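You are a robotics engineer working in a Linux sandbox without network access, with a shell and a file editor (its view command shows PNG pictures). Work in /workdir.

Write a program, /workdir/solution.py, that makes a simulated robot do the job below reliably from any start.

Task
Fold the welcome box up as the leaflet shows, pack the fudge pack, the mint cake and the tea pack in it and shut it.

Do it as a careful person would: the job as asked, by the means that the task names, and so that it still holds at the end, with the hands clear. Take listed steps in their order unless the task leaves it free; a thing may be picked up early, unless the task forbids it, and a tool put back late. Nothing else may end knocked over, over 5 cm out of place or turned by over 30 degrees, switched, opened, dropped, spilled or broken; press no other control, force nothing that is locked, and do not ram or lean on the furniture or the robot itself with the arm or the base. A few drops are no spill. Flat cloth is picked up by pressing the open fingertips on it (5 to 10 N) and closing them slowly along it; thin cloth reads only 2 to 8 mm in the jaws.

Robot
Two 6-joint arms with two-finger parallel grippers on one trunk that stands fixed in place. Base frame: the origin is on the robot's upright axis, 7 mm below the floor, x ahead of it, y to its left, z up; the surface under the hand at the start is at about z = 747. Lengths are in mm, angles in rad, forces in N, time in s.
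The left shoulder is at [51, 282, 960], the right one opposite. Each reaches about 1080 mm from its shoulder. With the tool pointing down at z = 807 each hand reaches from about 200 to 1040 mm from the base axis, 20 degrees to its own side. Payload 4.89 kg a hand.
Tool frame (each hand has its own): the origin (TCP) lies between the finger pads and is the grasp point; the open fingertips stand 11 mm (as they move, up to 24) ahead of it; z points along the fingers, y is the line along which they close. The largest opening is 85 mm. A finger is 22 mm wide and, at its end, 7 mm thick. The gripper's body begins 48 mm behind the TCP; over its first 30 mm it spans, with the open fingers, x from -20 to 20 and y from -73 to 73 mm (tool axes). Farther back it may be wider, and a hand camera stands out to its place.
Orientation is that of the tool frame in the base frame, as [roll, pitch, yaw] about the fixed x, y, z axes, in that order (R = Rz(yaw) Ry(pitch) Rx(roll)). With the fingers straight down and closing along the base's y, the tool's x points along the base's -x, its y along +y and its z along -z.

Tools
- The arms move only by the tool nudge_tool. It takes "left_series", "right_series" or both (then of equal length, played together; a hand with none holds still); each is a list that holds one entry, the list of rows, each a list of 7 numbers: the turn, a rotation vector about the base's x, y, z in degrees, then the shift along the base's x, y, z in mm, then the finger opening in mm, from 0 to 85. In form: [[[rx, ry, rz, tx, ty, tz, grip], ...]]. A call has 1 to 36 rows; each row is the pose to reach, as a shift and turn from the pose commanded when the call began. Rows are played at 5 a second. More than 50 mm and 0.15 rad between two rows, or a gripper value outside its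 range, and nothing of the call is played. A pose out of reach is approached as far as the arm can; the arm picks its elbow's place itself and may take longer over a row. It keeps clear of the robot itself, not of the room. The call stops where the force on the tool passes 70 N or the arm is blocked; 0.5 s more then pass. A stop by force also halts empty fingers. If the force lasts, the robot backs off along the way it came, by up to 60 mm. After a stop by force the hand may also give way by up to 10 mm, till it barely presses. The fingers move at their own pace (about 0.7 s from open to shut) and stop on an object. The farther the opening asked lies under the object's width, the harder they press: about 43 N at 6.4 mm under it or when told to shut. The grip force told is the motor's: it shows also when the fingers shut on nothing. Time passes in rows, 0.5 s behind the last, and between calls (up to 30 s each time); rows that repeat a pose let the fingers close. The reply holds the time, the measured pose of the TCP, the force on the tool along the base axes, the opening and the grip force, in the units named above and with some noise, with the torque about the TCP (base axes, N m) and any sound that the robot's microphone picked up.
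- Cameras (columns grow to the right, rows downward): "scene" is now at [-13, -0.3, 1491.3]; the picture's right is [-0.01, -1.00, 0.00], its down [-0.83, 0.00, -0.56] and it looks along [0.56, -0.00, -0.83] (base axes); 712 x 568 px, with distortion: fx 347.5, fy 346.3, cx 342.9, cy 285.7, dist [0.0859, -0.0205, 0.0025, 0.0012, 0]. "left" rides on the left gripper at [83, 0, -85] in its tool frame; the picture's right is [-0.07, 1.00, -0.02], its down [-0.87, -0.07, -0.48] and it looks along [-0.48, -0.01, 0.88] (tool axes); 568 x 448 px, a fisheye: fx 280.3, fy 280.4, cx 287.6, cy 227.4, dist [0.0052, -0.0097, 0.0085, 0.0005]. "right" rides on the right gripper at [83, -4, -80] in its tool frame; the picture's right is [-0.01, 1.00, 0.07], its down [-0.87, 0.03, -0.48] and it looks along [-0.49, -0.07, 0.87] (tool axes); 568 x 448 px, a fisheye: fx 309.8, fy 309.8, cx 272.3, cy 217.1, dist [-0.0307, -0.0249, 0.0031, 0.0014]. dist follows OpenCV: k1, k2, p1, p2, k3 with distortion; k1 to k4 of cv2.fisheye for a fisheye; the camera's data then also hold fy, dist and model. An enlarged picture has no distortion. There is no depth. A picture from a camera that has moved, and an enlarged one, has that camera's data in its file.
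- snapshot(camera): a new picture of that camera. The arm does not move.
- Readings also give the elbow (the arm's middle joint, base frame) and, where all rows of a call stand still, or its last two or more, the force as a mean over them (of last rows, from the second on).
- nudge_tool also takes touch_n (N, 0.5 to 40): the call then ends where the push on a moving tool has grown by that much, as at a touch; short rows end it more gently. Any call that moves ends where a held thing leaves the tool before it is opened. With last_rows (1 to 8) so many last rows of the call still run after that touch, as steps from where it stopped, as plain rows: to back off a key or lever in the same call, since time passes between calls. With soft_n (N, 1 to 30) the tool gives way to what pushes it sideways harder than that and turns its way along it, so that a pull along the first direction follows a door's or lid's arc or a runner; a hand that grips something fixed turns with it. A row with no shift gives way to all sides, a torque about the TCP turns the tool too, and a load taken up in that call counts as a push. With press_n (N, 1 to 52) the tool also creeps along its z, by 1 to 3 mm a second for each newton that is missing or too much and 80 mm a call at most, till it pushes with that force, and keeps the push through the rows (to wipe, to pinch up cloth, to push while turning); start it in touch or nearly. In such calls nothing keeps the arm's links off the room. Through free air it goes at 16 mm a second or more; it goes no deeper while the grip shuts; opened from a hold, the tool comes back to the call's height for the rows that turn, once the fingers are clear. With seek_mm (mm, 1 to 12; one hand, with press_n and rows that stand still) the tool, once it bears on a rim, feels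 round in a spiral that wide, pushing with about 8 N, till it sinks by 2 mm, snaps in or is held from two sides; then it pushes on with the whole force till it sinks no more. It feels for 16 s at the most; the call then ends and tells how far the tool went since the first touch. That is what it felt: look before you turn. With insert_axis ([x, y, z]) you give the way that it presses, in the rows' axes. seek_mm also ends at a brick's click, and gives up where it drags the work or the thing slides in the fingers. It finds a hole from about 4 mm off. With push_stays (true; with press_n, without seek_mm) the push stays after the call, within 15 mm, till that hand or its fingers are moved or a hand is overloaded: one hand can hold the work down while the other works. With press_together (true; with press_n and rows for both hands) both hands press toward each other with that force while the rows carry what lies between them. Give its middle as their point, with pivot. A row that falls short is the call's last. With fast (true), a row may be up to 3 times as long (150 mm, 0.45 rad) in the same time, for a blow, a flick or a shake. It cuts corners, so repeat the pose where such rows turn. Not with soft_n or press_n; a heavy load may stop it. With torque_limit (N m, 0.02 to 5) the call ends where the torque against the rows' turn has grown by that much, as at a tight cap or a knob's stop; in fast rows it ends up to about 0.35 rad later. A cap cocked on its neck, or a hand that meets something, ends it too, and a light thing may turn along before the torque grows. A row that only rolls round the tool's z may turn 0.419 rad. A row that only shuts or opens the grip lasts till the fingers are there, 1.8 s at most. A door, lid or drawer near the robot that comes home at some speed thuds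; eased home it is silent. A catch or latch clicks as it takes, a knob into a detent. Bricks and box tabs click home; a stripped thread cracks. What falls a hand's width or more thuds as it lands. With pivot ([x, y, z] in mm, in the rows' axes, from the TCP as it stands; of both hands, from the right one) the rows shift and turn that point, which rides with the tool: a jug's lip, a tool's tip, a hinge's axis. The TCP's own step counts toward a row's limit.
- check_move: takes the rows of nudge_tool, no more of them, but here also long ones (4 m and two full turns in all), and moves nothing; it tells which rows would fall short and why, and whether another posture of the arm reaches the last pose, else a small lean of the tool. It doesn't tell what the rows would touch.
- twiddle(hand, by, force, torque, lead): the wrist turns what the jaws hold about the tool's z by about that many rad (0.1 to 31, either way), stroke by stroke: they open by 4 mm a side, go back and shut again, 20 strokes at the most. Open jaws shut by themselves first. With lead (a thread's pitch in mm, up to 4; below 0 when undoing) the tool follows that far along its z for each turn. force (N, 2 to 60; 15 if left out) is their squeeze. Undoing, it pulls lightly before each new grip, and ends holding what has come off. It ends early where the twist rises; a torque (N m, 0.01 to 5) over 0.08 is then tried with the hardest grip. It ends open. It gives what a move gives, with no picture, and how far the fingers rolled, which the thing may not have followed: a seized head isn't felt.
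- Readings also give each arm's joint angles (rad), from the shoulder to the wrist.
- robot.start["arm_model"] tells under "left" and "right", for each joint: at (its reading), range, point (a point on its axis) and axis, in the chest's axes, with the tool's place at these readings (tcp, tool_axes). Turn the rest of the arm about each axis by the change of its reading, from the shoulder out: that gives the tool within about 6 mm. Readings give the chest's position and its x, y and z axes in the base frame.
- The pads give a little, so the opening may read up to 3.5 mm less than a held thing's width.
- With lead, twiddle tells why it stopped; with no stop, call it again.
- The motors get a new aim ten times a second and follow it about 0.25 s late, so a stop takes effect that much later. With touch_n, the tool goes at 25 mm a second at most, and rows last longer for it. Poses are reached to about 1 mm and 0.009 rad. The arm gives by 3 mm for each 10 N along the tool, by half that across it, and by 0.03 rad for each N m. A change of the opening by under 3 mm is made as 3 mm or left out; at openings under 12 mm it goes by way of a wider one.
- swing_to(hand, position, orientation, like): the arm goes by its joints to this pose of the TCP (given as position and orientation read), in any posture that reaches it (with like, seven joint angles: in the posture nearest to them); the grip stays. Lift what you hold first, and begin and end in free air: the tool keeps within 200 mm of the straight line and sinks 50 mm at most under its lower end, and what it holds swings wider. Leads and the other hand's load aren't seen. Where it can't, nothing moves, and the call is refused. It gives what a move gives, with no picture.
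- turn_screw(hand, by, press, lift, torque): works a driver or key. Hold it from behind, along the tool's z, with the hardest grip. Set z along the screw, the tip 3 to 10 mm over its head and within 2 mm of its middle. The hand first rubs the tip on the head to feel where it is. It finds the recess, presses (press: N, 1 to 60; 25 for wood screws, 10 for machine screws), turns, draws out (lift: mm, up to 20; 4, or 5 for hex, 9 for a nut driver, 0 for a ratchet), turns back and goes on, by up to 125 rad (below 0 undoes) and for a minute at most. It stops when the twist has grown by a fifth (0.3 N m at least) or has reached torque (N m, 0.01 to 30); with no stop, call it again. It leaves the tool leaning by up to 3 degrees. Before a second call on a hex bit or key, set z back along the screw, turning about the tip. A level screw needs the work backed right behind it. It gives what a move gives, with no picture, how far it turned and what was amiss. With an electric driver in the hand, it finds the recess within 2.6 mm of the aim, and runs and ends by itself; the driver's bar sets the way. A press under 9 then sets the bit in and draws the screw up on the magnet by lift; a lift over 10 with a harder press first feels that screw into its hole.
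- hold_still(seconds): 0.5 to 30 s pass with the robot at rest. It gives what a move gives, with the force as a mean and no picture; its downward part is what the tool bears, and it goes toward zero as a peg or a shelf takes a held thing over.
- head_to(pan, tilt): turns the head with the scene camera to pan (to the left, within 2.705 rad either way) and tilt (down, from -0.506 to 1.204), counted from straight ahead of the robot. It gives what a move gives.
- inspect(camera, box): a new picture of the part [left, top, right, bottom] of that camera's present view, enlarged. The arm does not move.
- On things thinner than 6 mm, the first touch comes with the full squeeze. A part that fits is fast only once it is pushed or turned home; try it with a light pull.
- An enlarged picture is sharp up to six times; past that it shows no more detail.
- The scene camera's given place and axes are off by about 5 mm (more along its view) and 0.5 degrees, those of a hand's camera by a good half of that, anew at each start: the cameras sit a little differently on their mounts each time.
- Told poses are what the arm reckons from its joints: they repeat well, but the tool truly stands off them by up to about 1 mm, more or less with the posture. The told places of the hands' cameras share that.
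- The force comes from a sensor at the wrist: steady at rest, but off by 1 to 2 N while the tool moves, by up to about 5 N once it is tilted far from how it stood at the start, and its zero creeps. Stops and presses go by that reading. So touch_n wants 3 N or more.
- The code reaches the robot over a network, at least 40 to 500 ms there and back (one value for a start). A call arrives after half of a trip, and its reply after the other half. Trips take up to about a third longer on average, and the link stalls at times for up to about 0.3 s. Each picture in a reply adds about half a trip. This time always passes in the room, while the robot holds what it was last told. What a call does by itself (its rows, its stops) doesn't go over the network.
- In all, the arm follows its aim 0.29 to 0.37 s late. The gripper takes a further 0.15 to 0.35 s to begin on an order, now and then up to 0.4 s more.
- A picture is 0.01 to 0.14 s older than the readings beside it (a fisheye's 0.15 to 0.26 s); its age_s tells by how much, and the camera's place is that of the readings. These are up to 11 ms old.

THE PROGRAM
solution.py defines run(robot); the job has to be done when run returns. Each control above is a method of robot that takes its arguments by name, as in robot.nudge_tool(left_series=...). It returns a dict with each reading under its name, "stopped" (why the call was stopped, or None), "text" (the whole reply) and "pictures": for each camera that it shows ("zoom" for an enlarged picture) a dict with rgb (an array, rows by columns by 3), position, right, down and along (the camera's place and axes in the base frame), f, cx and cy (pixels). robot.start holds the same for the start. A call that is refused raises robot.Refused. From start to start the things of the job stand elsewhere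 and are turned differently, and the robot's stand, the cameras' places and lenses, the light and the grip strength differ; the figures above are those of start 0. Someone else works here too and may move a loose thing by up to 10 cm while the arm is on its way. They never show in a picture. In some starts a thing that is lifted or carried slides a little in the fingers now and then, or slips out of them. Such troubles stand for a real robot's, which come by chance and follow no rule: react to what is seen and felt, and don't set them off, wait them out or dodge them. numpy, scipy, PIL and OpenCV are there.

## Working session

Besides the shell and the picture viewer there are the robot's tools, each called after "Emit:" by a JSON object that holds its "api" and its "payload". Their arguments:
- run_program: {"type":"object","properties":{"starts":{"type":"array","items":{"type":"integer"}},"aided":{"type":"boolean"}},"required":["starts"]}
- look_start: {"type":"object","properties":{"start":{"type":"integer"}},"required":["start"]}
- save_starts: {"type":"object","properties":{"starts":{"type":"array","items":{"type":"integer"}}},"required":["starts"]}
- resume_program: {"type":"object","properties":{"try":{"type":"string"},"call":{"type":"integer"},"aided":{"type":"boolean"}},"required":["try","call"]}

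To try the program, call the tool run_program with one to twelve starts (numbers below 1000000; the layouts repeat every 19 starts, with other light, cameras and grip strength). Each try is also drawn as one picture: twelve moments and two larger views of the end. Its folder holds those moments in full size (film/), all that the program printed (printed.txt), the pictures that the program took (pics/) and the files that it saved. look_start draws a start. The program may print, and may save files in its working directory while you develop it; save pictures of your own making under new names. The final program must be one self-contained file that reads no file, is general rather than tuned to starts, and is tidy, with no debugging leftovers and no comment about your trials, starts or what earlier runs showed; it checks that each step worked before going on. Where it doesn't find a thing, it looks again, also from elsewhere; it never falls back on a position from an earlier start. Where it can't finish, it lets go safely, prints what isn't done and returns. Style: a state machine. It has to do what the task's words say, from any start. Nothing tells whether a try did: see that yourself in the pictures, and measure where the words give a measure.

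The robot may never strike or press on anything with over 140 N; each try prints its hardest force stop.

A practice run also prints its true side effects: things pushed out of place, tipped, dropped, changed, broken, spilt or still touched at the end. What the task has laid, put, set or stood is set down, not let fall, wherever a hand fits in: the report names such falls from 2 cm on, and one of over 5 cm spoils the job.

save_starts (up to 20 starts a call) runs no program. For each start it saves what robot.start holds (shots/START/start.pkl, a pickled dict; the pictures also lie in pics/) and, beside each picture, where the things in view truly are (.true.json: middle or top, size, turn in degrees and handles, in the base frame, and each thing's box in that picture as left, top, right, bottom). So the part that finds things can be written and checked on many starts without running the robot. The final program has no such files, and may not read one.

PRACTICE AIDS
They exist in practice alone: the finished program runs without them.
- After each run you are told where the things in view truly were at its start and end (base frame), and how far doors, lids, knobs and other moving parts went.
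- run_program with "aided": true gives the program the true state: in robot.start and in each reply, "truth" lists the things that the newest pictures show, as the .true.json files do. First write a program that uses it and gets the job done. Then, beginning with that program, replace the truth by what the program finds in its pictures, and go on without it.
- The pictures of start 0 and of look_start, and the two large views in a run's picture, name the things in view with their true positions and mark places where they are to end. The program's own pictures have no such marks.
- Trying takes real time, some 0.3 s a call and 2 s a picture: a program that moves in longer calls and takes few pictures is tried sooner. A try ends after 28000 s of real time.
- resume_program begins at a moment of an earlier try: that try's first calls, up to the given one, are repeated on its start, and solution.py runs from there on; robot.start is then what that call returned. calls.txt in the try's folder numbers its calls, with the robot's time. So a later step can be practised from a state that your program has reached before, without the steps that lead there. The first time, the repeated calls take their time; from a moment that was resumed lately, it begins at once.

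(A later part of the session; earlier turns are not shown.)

```bash
cd /workdir && cat src/50_folding.py src/55_packing.py
```

```text
WING_SLANT, WING_CHORD, SIDE_CHORD = 20.3, 172.0, 123.5


class Folding:
    """The hands' moves on a box that stands at a known place."""

    def __init__(self, arms, box, confirm_place):
        self.arms, self.box, self.confirm_place = arms, box, confirm_place

    def place(self, side):
        return self.box.from_base(self.arms.measured(side)[:3])

    def over(self, side, pose, height):
        """A path that rises, crosses at this height and sinks to the pose."""
        level = self.box.origin[2] + height
        up, across = self.arms.aim[side].copy(), pose.copy()
        up[2], across[2] = max(up[2], level), max(pose[2], level)
        return [up, across, pose]

    def travel(self, goals, height):
        self.arms.move_both({side: self.over(side, pose, height) for side, pose in goals.items()})

    def approach(self, paths):
        """Brings the hands close, gently over the last leg, and sees that the box is still in its place."""
        self.arms.move_both({side: path[:-1] for side, path in paths.items()})
        if self.arms.move_both({side: path[-1:] for side, path in paths.items()}, touch_n=7):
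            raise StepFailed("a hand met something on its way")
        self.confirm_place()

    def reach_for(self, goals, height=90.0):
        self.approach({side: self.over(side, pose, height) for side, pose in goals.items()})

    def withdraw(self, height=95.0):
        """Lifts both hands and takes them out of the head camera's view."""
        paths = {}
        for side in HAND:
            u, v, w = self.box.from_base(self.arms.aim[side][:3])
            up = self.arms.shifted(side, (0, 0, max(height - w, 0)))
            out = up + vec(*self.box.axes @ vec(side * 225 - u, max(-60 - v, 0), 0), 0, 0, 0, 0) * (side * u < 225)
            paths[side] = [up, out, rest_pose(side, self.box.origin[2])]
        self.arms.move_both(paths)

    def slide(self, track, span, twist):
        """Presses two fingertips on the flat card and takes it through the frames of the track."""
        def fingers(frame, side, height):
            return Frame(*frame.origin, frame.heading + twist).pose(side * span, 0, height, lean=side * 20, spin=side * 60)

        arms, way = self.arms, track[-1].origin - self.box.origin
        lag = np.clip(track[-1].heading - self.box.heading, -220 / span, 220 / span)
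        beyond = Frame(*track[-1].origin + 2 * way / max(np.linalg.norm(way), 2), track[-1].heading + lag)
        self.reach_for({side: fingers(self.box, side, 20) for side in HAND}, 60)
        for side in HAND:
            if not arms.shift(side, (0, 0, -25), touch_n=4):
                raise StepFailed("no card under the hand")
        height = {side: arms.aim[side][2] - self.box.origin[2] - 18 * MM_PER_N for side in HAND}
        arms.move_both({side: [fingers(frame, side, height[side]) for frame in [self.box, self.box, *track, beyond]] for side in HAND}, speed=60)
        arms.move_both({side: [fingers(beyond, side, 25)] for side in HAND}, speed=80)
        self.box = Frame(*beyond.origin, 0)
        self.withdraw()

    def bear_down(self, side, newtons):
        """Lowers a hovering hand onto what is under it and leans on that."""
        if not self.arms.shift(side, (0, 0, -25), touch_n=4):
            raise StepFailed("nothing to hold down under the hand")
        self.arms.shift(side, (0, 0, -newtons * MM_PER_N), speed=40)

    def land(self, side):
        """Sets hovering fingertips on the table; returns their height."""
        depth = self.box.from_base(self.arms.aim[side][:3])[2] + 3
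        if self.arms.shift(side, (0, 0, -depth), touch_n=4):
            return self.place(side)[2] - 1.0
        return 0.3

    def on_floor(self, side, height=16.0):
        return self.box.pose(side * 30, -5, height, lean=side * 15, pitch=6, spin=side * 90)

    def on_side_wall(self, side):
        return self.box.pose(side * 140, -5, 20, lean=side * 35, spin=side * 90)

    def hold_for_front_wall(self):
        self.reach_for({LEFT: self.box.pose(0, 45, 20, lean=-40, spin=-90), RIGHT: self.box.pose(0, -143, 10, gap=30)})

    def pry_front_wall(self):
        arms, pose = self.arms, self.box.pose
        ground = self.land(RIGHT)
        self.bear_down(LEFT, 36)

        def edge(angle, bite):
            return pose(0, -HALF_V - PAD_HALF_WIDTH - (WALL - bite) * cos(angle) - MID * sin(angle),
                        ground + (WALL - bite) * sin(angle) + MID * (1 - cos(angle)), gap=30)

        hold = arms.aim[LEFT]
        brace = arms.shifted(LEFT, self.box.axes @ vec(0, -7, 0))
        arms.move_both({RIGHT: [edge(0, 0), edge(0, 8), edge(0, 8)], LEFT: [hold, brace]}, speed=25)
        arms.move(RIGHT, *[edge(a, np.interp(a, [20, 50], [8.5, 4])) for a in steps(2.5, 50, 2.5)])
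        arms.move_both({RIGHT: [edge(50, 0), edge(45, -10), pose(0, -143, 40)], LEFT: [(hold + brace) / 2]}, speed=60)

    def stand_front_wall(self, overfold):
        arms, pose = self.arms, self.box.pose
        path = [pose(24, -142, 4)]
        for angle in steps(20, overfold, 8):
            reach = WALL if angle < 90 else 48
            height = max(4, WALL * sin(angle) - 15) if angle < 90 else MID + 48 * sin(angle) - MID * cos(angle)
            path.append(pose(24, -HALF_V - PAD_HALF_WIDTH - reach * cos(angle) - MID * sin(angle), height))
        arms.move(RIGHT, *path)
        arms.wait(9)
        arms.move(RIGHT, *path[-2:5:-2], pose(24, -125, 50))

    def pry_lid(self, side=RIGHT):
        arms, pose = self.arms, self.box.pose
        slant, radius = WING_SLANT, 112.0
        normal = vec(side * sin(slant), cos(slant), 0)

        def edge(angle, bite, ground):
            spot = vec(side * 111, HALF_V + WALL + radius * cos(angle) + MID * sin(angle), ground + radius * sin(angle))
            inward = vec(normal[0], normal[1] * cos(angle), normal[1] * sin(angle))
            return pose(*(spot + normal * PAD_HALF_WIDTH - inward * bite), spin=-side * slant)

        self.reach_for({-side: pose(side * 30, 25, 20, lean=-side * 30, spin=-side * 90), side: edge(0, -6, 10)})
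        ground = self.land(side)
        self.bear_down(-side, 28)
        arms.move(side, edge(0, -6, ground), edge(0, 4, ground), speed=25)
        arms.move(side, *[edge(a, 4, ground) for a in steps(1, 36, 2)])
        arms.wait(2)
        arms.move(side, edge(24, 3, ground), edge(14, 0, ground), edge(12, -8, ground), speed=80)

    def wing_edge(self, side, angle, overlap, clear=0.0):
        """The finger behind the far edge of a wing while the lid stands at this angle."""
        v = HALF_V + WING_CHORD * cos(angle) + MID * sin(angle) + PAD_HALF_WIDTH * cos(WING_SLANT) + clear
        return self.box.pose(side * 115, v, WING_CHORD * sin(angle) - overlap, spin=-side * WING_SLANT * max(cos(angle), 0),
                             lean=side * np.interp(angle, [15, 50], [0, 20]))

    def lift_back_wall(self, side=RIGHT):
        arms = self.arms
        arms.move(side, self.wing_edge(side, 7, 19, 9), self.wing_edge(side, 7, 19), speed=40)
        arms.move(side, *[self.wing_edge(side, a, np.interp(a, [20, 75], [19, 12])) for a in steps(8, 75, 2.5)])
        arms.wait(2)
        arms.move(side, *[self.wing_edge(side, a, 15) for a in (62, 50, 38)], self.wing_edge(side, 24, 22))

    def stand_back_wall(self, side=RIGHT):
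        arms, pose = self.arms, self.box.pose
        self.travel({-side: self.on_side_wall(-side)}, 25)
        self.bear_down(-side, 28)

        def on_wall(angle, reach=48.0, u=10.0, pitch=-22.0, spin=90.0):
            return pose(side * u, HALF_V + PAD_HALF_WIDTH + reach * cos(angle) + MID * sin(angle),
                        MID + reach * sin(angle) - MID * cos(angle) + 1, pitch=pitch, spin=side * spin)

        def before_flap(angle, clear=0.0):
            return pose(-side * 40, 12 + (LID + FLAP) * cos(angle) - PAD_HALF_WIDTH - clear,
                        36 + (LID + FLAP) * sin(angle) - np.interp(angle, [115, 160], [16, 26]), lean=-side * 10, spin=-side * 90)

        arms.move(side, *[self.wing_edge(side, a, np.interp(a, [40, 90], [22, 16])) for a in steps(26, 112, 6)],
                  on_wall(118, 150, 90, -10, 20), on_wall(122, 110, 50, -12, 45), on_wall(126, 50, 10, -15, 90),
                  *[on_wall(a) for a in steps(134, 162, 8)])
        arms.wait(2)
        round_wing = [pose(-side * 205, -5, 45, lean=-side * 14, spin=-side * 90), pose(-side * 205, -195, 80, lean=-side * 10, spin=-side * 90)]
        arms.move(-side, *round_wing, before_flap(162, 20), *[before_flap(a) for a in steps(162, 122, 3.5)])
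        arms.wait(2)
        arms.move(-side, before_flap(126, 30), before_flap(130, 90), *round_wing[::-1], self.on_side_wall(-side))
        arms.shift(-side, (0, 0, -20), speed=40)
        arms.move(side, *[on_wall(a, pitch=np.interp(a, [100, 140], [-36, -22])) for a in steps(145, 105, 8)],
                  self.behind_box(side, 30, 100), self.behind_box(side, 215, 100))
        self.withdraw(60)

    def behind_box(self, side, u, v):
        upright = self.box.pose(side * u, v, 45, lean=side * 30, spin=side * 90)
        return self.box.swung(upright, (side * u, v, 45), (-38, 0, 0))

    def hold_floor(self, holder, other_pose, newtons):
        """One hand comes in from its side and leans on the floor; the other waits."""
        gate = self.box.pose(holder * 225, -10, 110, lean=holder * 15, pitch=6, spin=holder * 90)
        self.approach({holder: [gate, self.on_floor(holder, 90), self.on_floor(holder)], -holder: self.over(-holder, other_pose, 110)[1:]})
        self.bear_down(holder, newtons)

    def fold_ears(self, side, ends):
        arms, pose = self.arms, self.box.pose
        self.hold_floor(-side, pose(side * 200, 0, 50, lean=side * 55), 22)
        for end in ends:
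            def finger(u, v, w=22.0):
                return pose(side * u, end * v, w, lean=side * 55, pitch=max(0, 8 * end))

            def sweep(angle):
                return finger(EAR_U + 42 * cos(angle) + MID * sin(angle) + 5,
                              HALF_V + 1 - 42 * sin(angle) + MID * cos(angle) + PAD_HALF_WIDTH * np.clip(2 * cos(angle), -1, 1))

            arms.move(side, finger(185, 0, 40), finger(182, 112, 40), finger(152, 112, 36), finger(143, 112), *[sweep(a) for a in steps(-12, 168, 12)])
            arms.wait(1.5)
            arms.move(side, *[sweep(a) for a in steps(140, 80, 20)], finger(150, 10, 36), finger(185, 10, 40))
        self.withdraw()

    def square_front_wall(self, side=RIGHT):
        arms, pose = self.arms, self.box.pose
        arms.move(side, pose(side * 130, -110, 80), pose(side * 70, -110, 45))
        arms.move(side, *[pose(side * 70, -(HALF_V + MID + PAD_HALF_WIDTH - 2), 45)] * 2, speed=50)
        arms.move(side, pose(side * 70, -110, 45), pose(side * 130, -110, 80), pose(side * 225, 20, 60, spin=side * 90))

    def square_back_wall(self, side=RIGHT):
        arms = self.arms
        arms.move(side, self.behind_box(side, 215, 102), self.behind_box(side, 30, 102))
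        arms.move(side, *[self.behind_box(side, 30, 72.5)] * 2, speed=50)
        arms.move(side, self.behind_box(side, 30, 100), self.behind_box(side, 215, 100))

    def pry_side_wall(self, side):
        arms, pose = self.arms, self.box.pose
        radius = 64.5

        def edge(angle, bite, ground):
            u = HALF_U + SIDE_LENGTH - radius + PAD_HALF_WIDTH + (radius - bite) * cos(angle) + MID * sin(angle)
            return pose(side * u, 0, ground + (radius - bite) * sin(angle) + MID * (1 - cos(angle)), spin=side * 90)

        arms.move(side, edge(0, -6, 10))
        ground = self.land(side)
        arms.move(side, edge(0, -6, ground), edge(0, 5.5, ground), speed=25)
        arms.move(side, *[edge(a, np.interp(a, [35, 60], [5.5, 4]), ground) for a in steps(2, 60, 3)])
        arms.wait(1.5)
        arms.move(side, edge(45, 2, ground), edge(30, -1, ground), edge(20, -10, ground), speed=80)

    def lift_side_wall(self, side):
        arms, pose = self.arms, self.box.pose

        def edge(angle, clear=0.0):
            u = HALF_U + SIDE_CHORD * cos(angle) + MID + PAD_HALF_WIDTH + clear
            return pose(side * u, 0, max(2, SIDE_CHORD * sin(angle) - np.interp(angle, [25, 70], [24, 14])), spin=side * 90)

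        arms.move(side, edge(0, 8), edge(12, 2), speed=50)
        arms.move(side, *[edge(a) for a in steps(15, 92, 3)])
        arms.move(side, edge(75), edge(55), edge(40), edge(30, 10))

    def crease_rim(self, side):
        def corner(u, w, lean=0.0):
            return self.box.pose(side * (u + PAD_HALF_WIDTH * cos(lean)), 0, w - PAD_HALF_WIDTH * sin(lean),
                                 lean=side * lean, spin=side * 90)

        def behind_wall(angle):
            return corner(HALF_U + 57 * cos(angle) + MID * sin(angle), MID + 57 * sin(angle), np.interp(angle, [55, 90], [32, 0]))

        arms = self.arms
        arms.move(side, corner(225, 30, 32), corner(190, 30, 32), *[behind_wall(a) for a in steps(30, 89, 5)])
        arms.move(side, corner(105.5, 76), corner(97, 76), corner(90, 74), corner(86, 69), corner(85, 65), corner(87, 57), speed=15)
        arms.wait(4)
        arms.move(side, corner(100, 78), corner(120, 70), corner(160, 55), corner(205, 70))

    def astride(self, side, u, w, lean, gap):
        """Jaws across a side wall, with the outer fingertip at u, w."""
        return self.box.pose(side * (u - gap / 2 * cos(lean)), 0, w + gap / 2 * sin(lean), lean=side * lean, gap=gap)

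    def roll_side_wall(self, side):
        """One finger stands the outer wall up while the other takes the inner wall down."""
        arms, grip_height = self.arms, 30.0

        def behind_wall(angle):
            return self.astride(side, HALF_U + 36 * cos(angle) + MID * sin(angle), 36 * sin(angle), np.interp(angle, [72, 96], [48, 54]), 85)

        def pinching(angle):
            outer = HALF_U + MID - np.interp(angle, [185, 215], [3, 0])
            reach = np.interp(angle, [175, 205, 245], [44, 50, 56])
            across = outer - (96 + reach * cos(angle) + MID * sin(angle))
            height = RIM + np.interp(angle, [180, 230, 255, 270], [3, 0, 0, 2]) + reach * sin(angle) - MID * cos(angle)
            rise = max(height - grip_height, 0)
            return self.astride(side, outer, height - rise, np.degrees(np.arctan2(rise, across)), np.hypot(across, rise))

        arms.move(side, self.astride(side, 235, 70, 20, 40), self.astride(side, 190, 55, 48, 85), *[behind_wall(a) for a in steps(30, 95, 6)])
        arms.move(side, *[pinching(a) for a in (150, 160, 170, 180)], speed=30)
        for angles in (steps(185, 215, 5), steps(220, 245, 5)):
            arms.move(side, *[pinching(a) for a in angles])
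            if arms.read(side, "finger_gap") > arms.aim[side][6] + 5:
                raise StepFailed("the inner wall is caught")
        arms.move(side, *[pinching(a) for a in steps(248, 260, 3)])
        pinched, eased = self.astride(side, 103, 10.5, 0, 6), self.astride(side, 101, 17.5, 0, 0)
        arms.move(side, *[pinching(a) for a in steps(263, 270, 3)], pinched, pinched)
< truncated lines 272-294 >
...er slides a pack to this side's wall while the other hand steadies the box."""
        def finger(u, w):
            return self.box.pose(u, 2, w, pitch=12)

        arms = self.arms
        self.approach({side: [finger(side * 225, 130), finger(start, 100), finger(start, 60)],
                       -side: [self.beside_box(-side), *self.over(-side, self.on_rim(-side), 100)[1:]]})
        self.bear_down(-side, 14)
        if arms.move(side, finger(start, 10), touch_n=4):
            raise StepFailed("no room for a finger beside the pack")
        arms.move(side, finger(end, 10), touch_n=7)
        arms.move(side, finger(self.place(side)[0] - side * 10, 14), finger(0, 95))
        self.withdraw()

    def drag_pack(self, side, u, v):
        """A fingertip on its top draws a pack away from the box, to where the jaws can take it."""
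        def finger(at_u, w):
            return self.box.pose(at_u, v, w, lean=side * 20, pitch=np.interp(v, [-90, 60, 70], [10, 20, -30]), spin=side * 90)

        arms, end_u = self.arms, side * max(side * u + 60, 240)
        self.approach({side: [finger(side * 240, 150), finger(u, 100), finger(u, 75)]})
        if not arms.move(side, finger(u, 10), touch_n=3.5):
            raise StepFailed("no pack under the finger")
        level = self.box.from_base(arms.aim[side][:3])[2] - 4 * MM_PER_N
        arms.move(side, finger(u, level), finger(end_u, level), finger(end_u, level + 15), speed=60)
        self.withdraw()

    def on_flap(self, side, fold, gap=0.0, rise=0.0):
        start = self.box.pose(side * 10, HALF_V + 3, RIM + LID + 20 + rise, spin=side * 90, gap=gap)
        return self.box.swung(start, (0, HALF_V + 3, RIM + LID), (fold, 0, 0))

    def on_wing(self, side, fold, lid, gap=0.0, back=0.0):
        start = self.box.pose(side * (WING_U + 45 + back * sin(13)), HALF_V, RIM + 83 + back * cos(13), lean=side * 13, spin=side * 90, gap=gap)
        folded = self.box.swung(start, (side * WING_U, HALF_V, 0), (0, 0, -side * fold))
        return self.box.swung(folded, (0, HALF_V, RIM), (lid, 0, 0))

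    def check_pinch(self, *sides):
        if not all(1.5 < self.arms.read(side, "finger_gap") < 6 for side in sides):
            raise StepFailed("the jaws have not got the card")

    def crease_flap(self, side=RIGHT):
        arms = self.arms
        self.approach({-side: [self.beside_box(-side), *self.over(-side, self.on_rim(-side), 100)[1:]]})
        self.bear_down(-side, 25)
        self.travel({side: self.on_flap(side, 0, 36)}, 275)
        arms.move(side, *[self.on_flap(side, 0)] * 6)
        self.check_pinch(side)
        arms.move(side, *[self.on_flap(side, a) for a in steps(6, 84, 6)])
        arms.wait(7)
        self.check_pinch(side)
        arms.move(side, *[self.on_flap(side, a) for a in steps(78, 48, 6)])
        arms.move(side, *[self.on_flap(side, 48, 24)] * 4, self.on_flap(side, 48, 24, 55))
        arms.move_both({side: [self.box.pose(side * 170, -20, 260, lean=side * 15, spin=side * 90)],
                        -side: [self.box.pose(-side * 170, -20, 260, lean=-side * 15, spin=-side * 90)]})

    def fold_wings(self, side, wings, lid):
        """Both hands fold the wings and lower the lid; the hand of this side then keeps it down."""
        arms, pose = self.arms, self.box.pose

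        def paths(states):
            return {hand: [self.on_wing(hand, np.interp(share, [0, 1], [wings[hand], 96]), *rest) for share, *rest in states] for hand in HAND}

        self.approach(paths([(0, lid, 36, 110), (0, lid, 36, 35), (0, lid, 36)]))
        arms.move_both(paths([(0, lid)] * 6))
        self.check_pinch(*HAND)
        arms.move_both(paths([(share, lid) for share in steps(0.06, 1, 0.065)]))
        arms.wait(1)
        arms.move_both(paths([(1, angle) for angle in steps(lid + 4, 52, 4)]))
        arms.wait(3)
        self.check_pinch(*HAND)
        let_go = [(92, 52, 16)] * 4 + [(92, 52, 16, 33)]
        arms.move(side, *[self.on_wing(side, *state) for state in let_go], pose(side * 170, -60, 120, pitch=45))
        self.hold_lid(side)
        arms.move(-side, *[self.on_wing(-side, *state) for state in let_go], pose(-side * 165, -70, 110, pitch=50))

    def hold_lid(self, side):
        beside = self.box.pose(side * 160, 75, 125, lean=side * 15, pitch=-30, spin=side * 90, gap=70)
        self.arms.move(side, beside, self.on_lid(side, 52, 30), self.on_lid(side, 52, 8), self.on_lid(side, 52))

    def on_lid(self, side, angle, clear=0.0):
        """Jaws astride the lid's hinge: one finger on the lid, one behind the back wall."""
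        rear = vec(HALF_V + MID + 0.5, 42)
        front = vec(HALF_V - 55 * sin(angle) + MID * cos(angle), RIM + 55 * cos(angle) + MID * sin(angle))
        pitch = np.degrees(np.arctan2(front[1] - rear[1], rear[0] - front[0]))
        middle = (front + rear) / 2 + (clear + PAD_HALF_WIDTH * sin(28)) * vec(sin(pitch), cos(pitch))
        tips = vec(side * 15, *middle)
        leaning = self.box.pose(*tips, lean=side * 28, spin=side * 90, gap=np.linalg.norm(front - rear))
        return self.box.swung(leaning, tips, (-pitch, 0, 0))

    def before_flap(self, side, lid, fold, reach=42.0):
        droop = fold + lid - 90
        v = HALF_V - LID * sin(lid) - reach * cos(droop) - MID * sin(droop)
        w = RIM + LID * cos(lid) - reach * sin(droop) + MID * cos(droop)
        return self.box.pose(-side * 15, v - PAD_HALF_WIDTH * cos(15), w - PAD_HALF_WIDTH * sin(15), pitch=15)

    def tuck_flap(self, side=LEFT):
        arms, pose = self.arms, self.box.pose
        arms.move(-side, *[self.on_lid(-side, a) for a in (55, 57)])
        arms.move(side, pose(side * 150, -95, 175, pitch=20))
        arms.move(side, self.before_flap(side, 57, 10) + vec(0, 0, 20, 0, 0, 0, 0), *[self.before_flap(side, 57, a) for a in steps(20, 70, 6)])
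        arms.move(side, *[self.before_flap(side, 57, a) for a in steps(75, 110, 6)])
        angles = steps(59, 69, 2)
        arms.move_both({side: [self.before_flap(side, a, 110, np.interp(a, [57, 69], [42, 32])) for a in angles],
                        -side: [self.on_lid(-side, a) for a in angles]})
        arms.move(side, pose(-side * 15, -100, 85, pitch=15), pose(side * 160, -110, 120))
        arms.move(-side, *[self.on_lid(-side, a) for a in steps(71, 90, 2)])
        arms.wait(8)
        arms.move(-side, self.on_lid(-side, 90, 15))
        self.withdraw(130)

    def press_lid(self, side=RIGHT):
        arms, pose = self.arms, self.box.pose
        self.travel({side: pose(0, -48, 95)}, 130)
        arms.move(side, pose(0, -48, 63.5), touch_n=12)
        arms.wait(6)
        arms.move(side, pose(0, -48, 95), speed=60)
        self.withdraw()


# The hand as balls [x, y, z from the fingertips, radius]; the tray and its upright lid as blocks (middle, half sizes).
HAND_BALLS = np.array([(0, side * y, z, radius) for side in HAND for y, z, radius in ((40, -12, 13), (46, -55, 22), (42, -90, 25))]
                      + [(0, 0, -140, 42), (83, 0, -105, 34), (-45, 0, -175, 35)], float)
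BOX_BLOCKS = (((0, 0, 33), (104, 66, 33)), ((0, 65, 123), (147, 8, 123)))


class Packing:
    """One hand's moves with a pack, which it holds across its width."""

    PITCH, ROOM, CLEAR, HIGH, GATE_U = 12.0, 22.0, 35.0, 84.0, 275.0
    GRIP_N = 6.0

    def __init__(self, arms, eyes, box, side, pack):
        self.arms, self.eyes, self.box, self.side, self.pack = arms, eyes, box, side, pack
        self.pitch = self.PITCH

    @property
    def tips(self):
        """How high above the pack's underside the fingertips take hold."""
        return (9.7 if self.pack.name == MIDDLE_PACK else 4.2) + PAD_HALF_WIDTH * abs(sin(self.pitch))

    def at(self, frame, lift, u=0.0, v=0.0, gap=None):
        return frame.pose(u, v, self.tips + lift, pitch=self.pitch, gap=self.arms.aim[self.side][6] if gap is None else gap)

    def viewpoint(self, frame):
        return frame.pose(0, 55, 95, pitch=min(self.pitch, 0), gap=self.pack.width + self.ROOM)

    def gate(self):
        """The place from which the pack goes in, so far out that the turning hand clears the lid's wing."""
        return Frame(*self.box.frame.to_base([self.side * self.GATE_U, 0, 0]), self.box.frame.heading)

    def over_wall(self, u):
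        frame = self.box.frame
        return [self.at(frame, self.CLEAR, self.side * 170), self.at(frame, self.HIGH, self.side * 145), self.at(frame, self.HIGH, u, 2)]

    def way_to(self, goal):
        """From the pack's place to just over the goal; to the gate, it leads round the wing."""
        frame, start = self.box.frame, self.pack.frame
        (u, v, _), (goal_u, goal_v, _) = frame.from_base([start.origin, goal.origin])
        behind = v > goal_v + 100 and abs(u) < abs(goal_u) and self.box.folds["back"] > 45
        corner = [Frame(*frame.to_base([goal_u, v - 40, 0]), start.heading)] if behind else []
        return [self.at(place, self.CLEAR) for place in (start, *corner, goal)]

    def is_by_box(self):
        """Whether the hand would touch the standing box while it takes the pack."""
        poses = (self.viewpoint(self.pack.frame), self.at(self.pack.frame, 50), self.at(self.pack.frame, 0))
        balls = self.box.frame.from_base([pose[:3] + HAND_BALLS[:, :3] @ tool_axes(pose).T for pose in poses])
        rooms = [np.linalg.norm(np.maximum(np.abs(balls - middle) - half, 0), axis=2) - HAND_BALLS[:, 3] for middle, half in BOX_BLOCKS]
        return self.box.folds["back"] > 45 and np.min(rooms) < 0

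    def can_bring_to(self, goal):
        """Whether the arm reaches all of the way, with some slack."""
        frame = self.pack.frame
        way = [self.viewpoint(frame), self.at(frame, 50), self.at(frame, 0), *self.way_to(goal), self.at(goal, 0)]
        return all(self.arms.can_reach(self.side, [pose + vec(slack, 0, 0, 0, 0, 0, 0) for pose in way]) for slack in (-10, 8))

    def locate(self):
        """Finds the pack with the hand's camera; returns how far its corners are from where they were expected."""
        view, name, expected = self.eyes.snapshot(HAND[self.side]), self.pack.name, self.pack.frame
        seen = sightings(view, name, self.pack.surroundings(190, 2), self.box)
        if not seen:
            raise StepFailed(f"the {name} is not where it should be")
        pack = self.pack = sharpened(view, seen[0])
        turned = wrapped(pack.frame.heading - expected.heading, 180)
        pack.frame = Frame(*pack.frame.origin, expected.heading + turned)
        return np.hypot(np.linalg.norm(pack.frame.origin - expected.origin), 50 * sin(turned))

    def offset_from(self, frame, lift=0.0):
        """How far the hand's camera shows the pack to be from this place."""
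        return print_shift(self.pack.top, top_print(self.eyes.snapshot(HAND[self.side]), frame, lift + self.pack.height))

    def line_up(self):
        """Brings the open jaws just over the pack, following it if it has been moved."""
        arms, side = self.arms, self.side
        for _ in range(4):
            if self.is_by_box():
                raise StepFailed(f"the {self.pack.name} lies too near the box")
            arms.move(side, self.viewpoint(self.pack.frame))
            if self.locate() < 18:
                frame, gap = self.pack.frame, self.pack.width + self.ROOM
                arms.move(side, *[self.at(frame, self.pack.height + rise, gap=gap) for rise in (30, 6)])
                if self.offset_from(frame) < 6:
                    return
        raise StepFailed(f"the {self.pack.name} does not stay put")

    def take(self):
        arms, side = self.arms, self.side
        self.line_up()
        frame = self.pack.frame
        if arms.move(side, self.at(frame, 0), touch_n=5) and frame.from_base(arms.aim[side][:3])[2] > self.tips + 3:
            raise StepFailed(f"a finger met something beside the {self.pack.name}")
        self.squeeze()

    def squeeze(self):
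        """A deep bite would dent the pack, and jaws that barely touch it rattle."""
        arms, side = self.arms, self.side
        for bite in (3.9, 5.2, 6.5, 8.0):
            arms.grip(side, self.pack.width + 7)
            gap = arms.grip(side, self.pack.width - bite)
            if arms.read(side, "grip_force") > self.GRIP_N:
                self.pack.width, arms.carrying = gap + 1, True
                self.eyes.known[self.pack.name] = self.pack
                return
        raise StepFailed(f"the jaws found no {self.pack.name}")

    def is_held(self):
        return self.arms.read(self.side, "grip_force") > 2

    def carry(self, *poses):
        self.arms.move(self.side, *poses, speed=150)
        if not self.is_held():
            raise StepFailed(f"the {self.pack.name} slipped out")

    def set_down(self, frame, floor=0.0, u=0.0, v=0.0, leeway=13.0):
        arms, side = self.arms, self.side
        arms.move(side, self.at(frame, floor - 3, u, v), touch_n=3.5)
        if frame.from_base(arms.aim[side][:3])[2] > floor + self.tips + leeway:
            raise StepFailed(f"the {self.pack.name} met something on its way down")
        arms.carrying = False
        arms.grip(side, self.pack.width + 5.5)
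        arms.move(side, self.at(frame, floor + 38, u, v))

    @contextmanager
    def holding(self, goal):
        """Takes the pack; if something then goes wrong, it is laid back where it was."""
        self.take()
        try:
            yield
        except StepFailed:
            if self.is_held():
                u, v, _ = self.box.frame.from_base(self.arms.aim[self.side][:3])
                way_out = self.over_wall(u)[::-1] if abs(u) < 170 and abs(v) < 30 else []
                self.carry(*way_out, *self.way_to(goal)[::-1])
                self.set_down(self.pack.frame, leeway=np.inf)
            raise

    def put_aside(self, spot):
        """Moves the pack without turning it, leaning the hand if nothing else reaches."""
        origin, lying = self.pack.frame.origin, self.pack.frame.heading
        for self.pitch, heading in itertools.product((self.PITCH, -10, 28, -28), (lying, wrapped(lying + 180))):
            self.pack.frame, goal = Frame(*origin, heading), Frame(*spot, heading)
            if abs(heading) < 135 and self.can_bring_to(goal):
                with self.holding(goal):
                    self.carry(*self.way_to(goal), self.at(goal, 22))
                    self.set_down(goal)
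                return
        raise StepFailed(f"the {self.pack.name} is out of reach")

    def put_in_box(self, u, confirm_place):
        frame = self.box.frame
        with self.holding(self.gate()):
            self.carry(*self.way_to(self.gate()))
            confirm_place()
            self.carry(*self.over_wall(u))
            if self.offset_from(Frame(*frame.to_base([u, 2, 0]), frame.heading), self.HIGH) > 10:
                raise StepFailed(f"the {self.pack.name} slid in the jaws")
            self.set_down(frame, CARD, u, 2, leeway=18)
        self.arms.move(self.side, self.at(frame, 95, u, -5))
```

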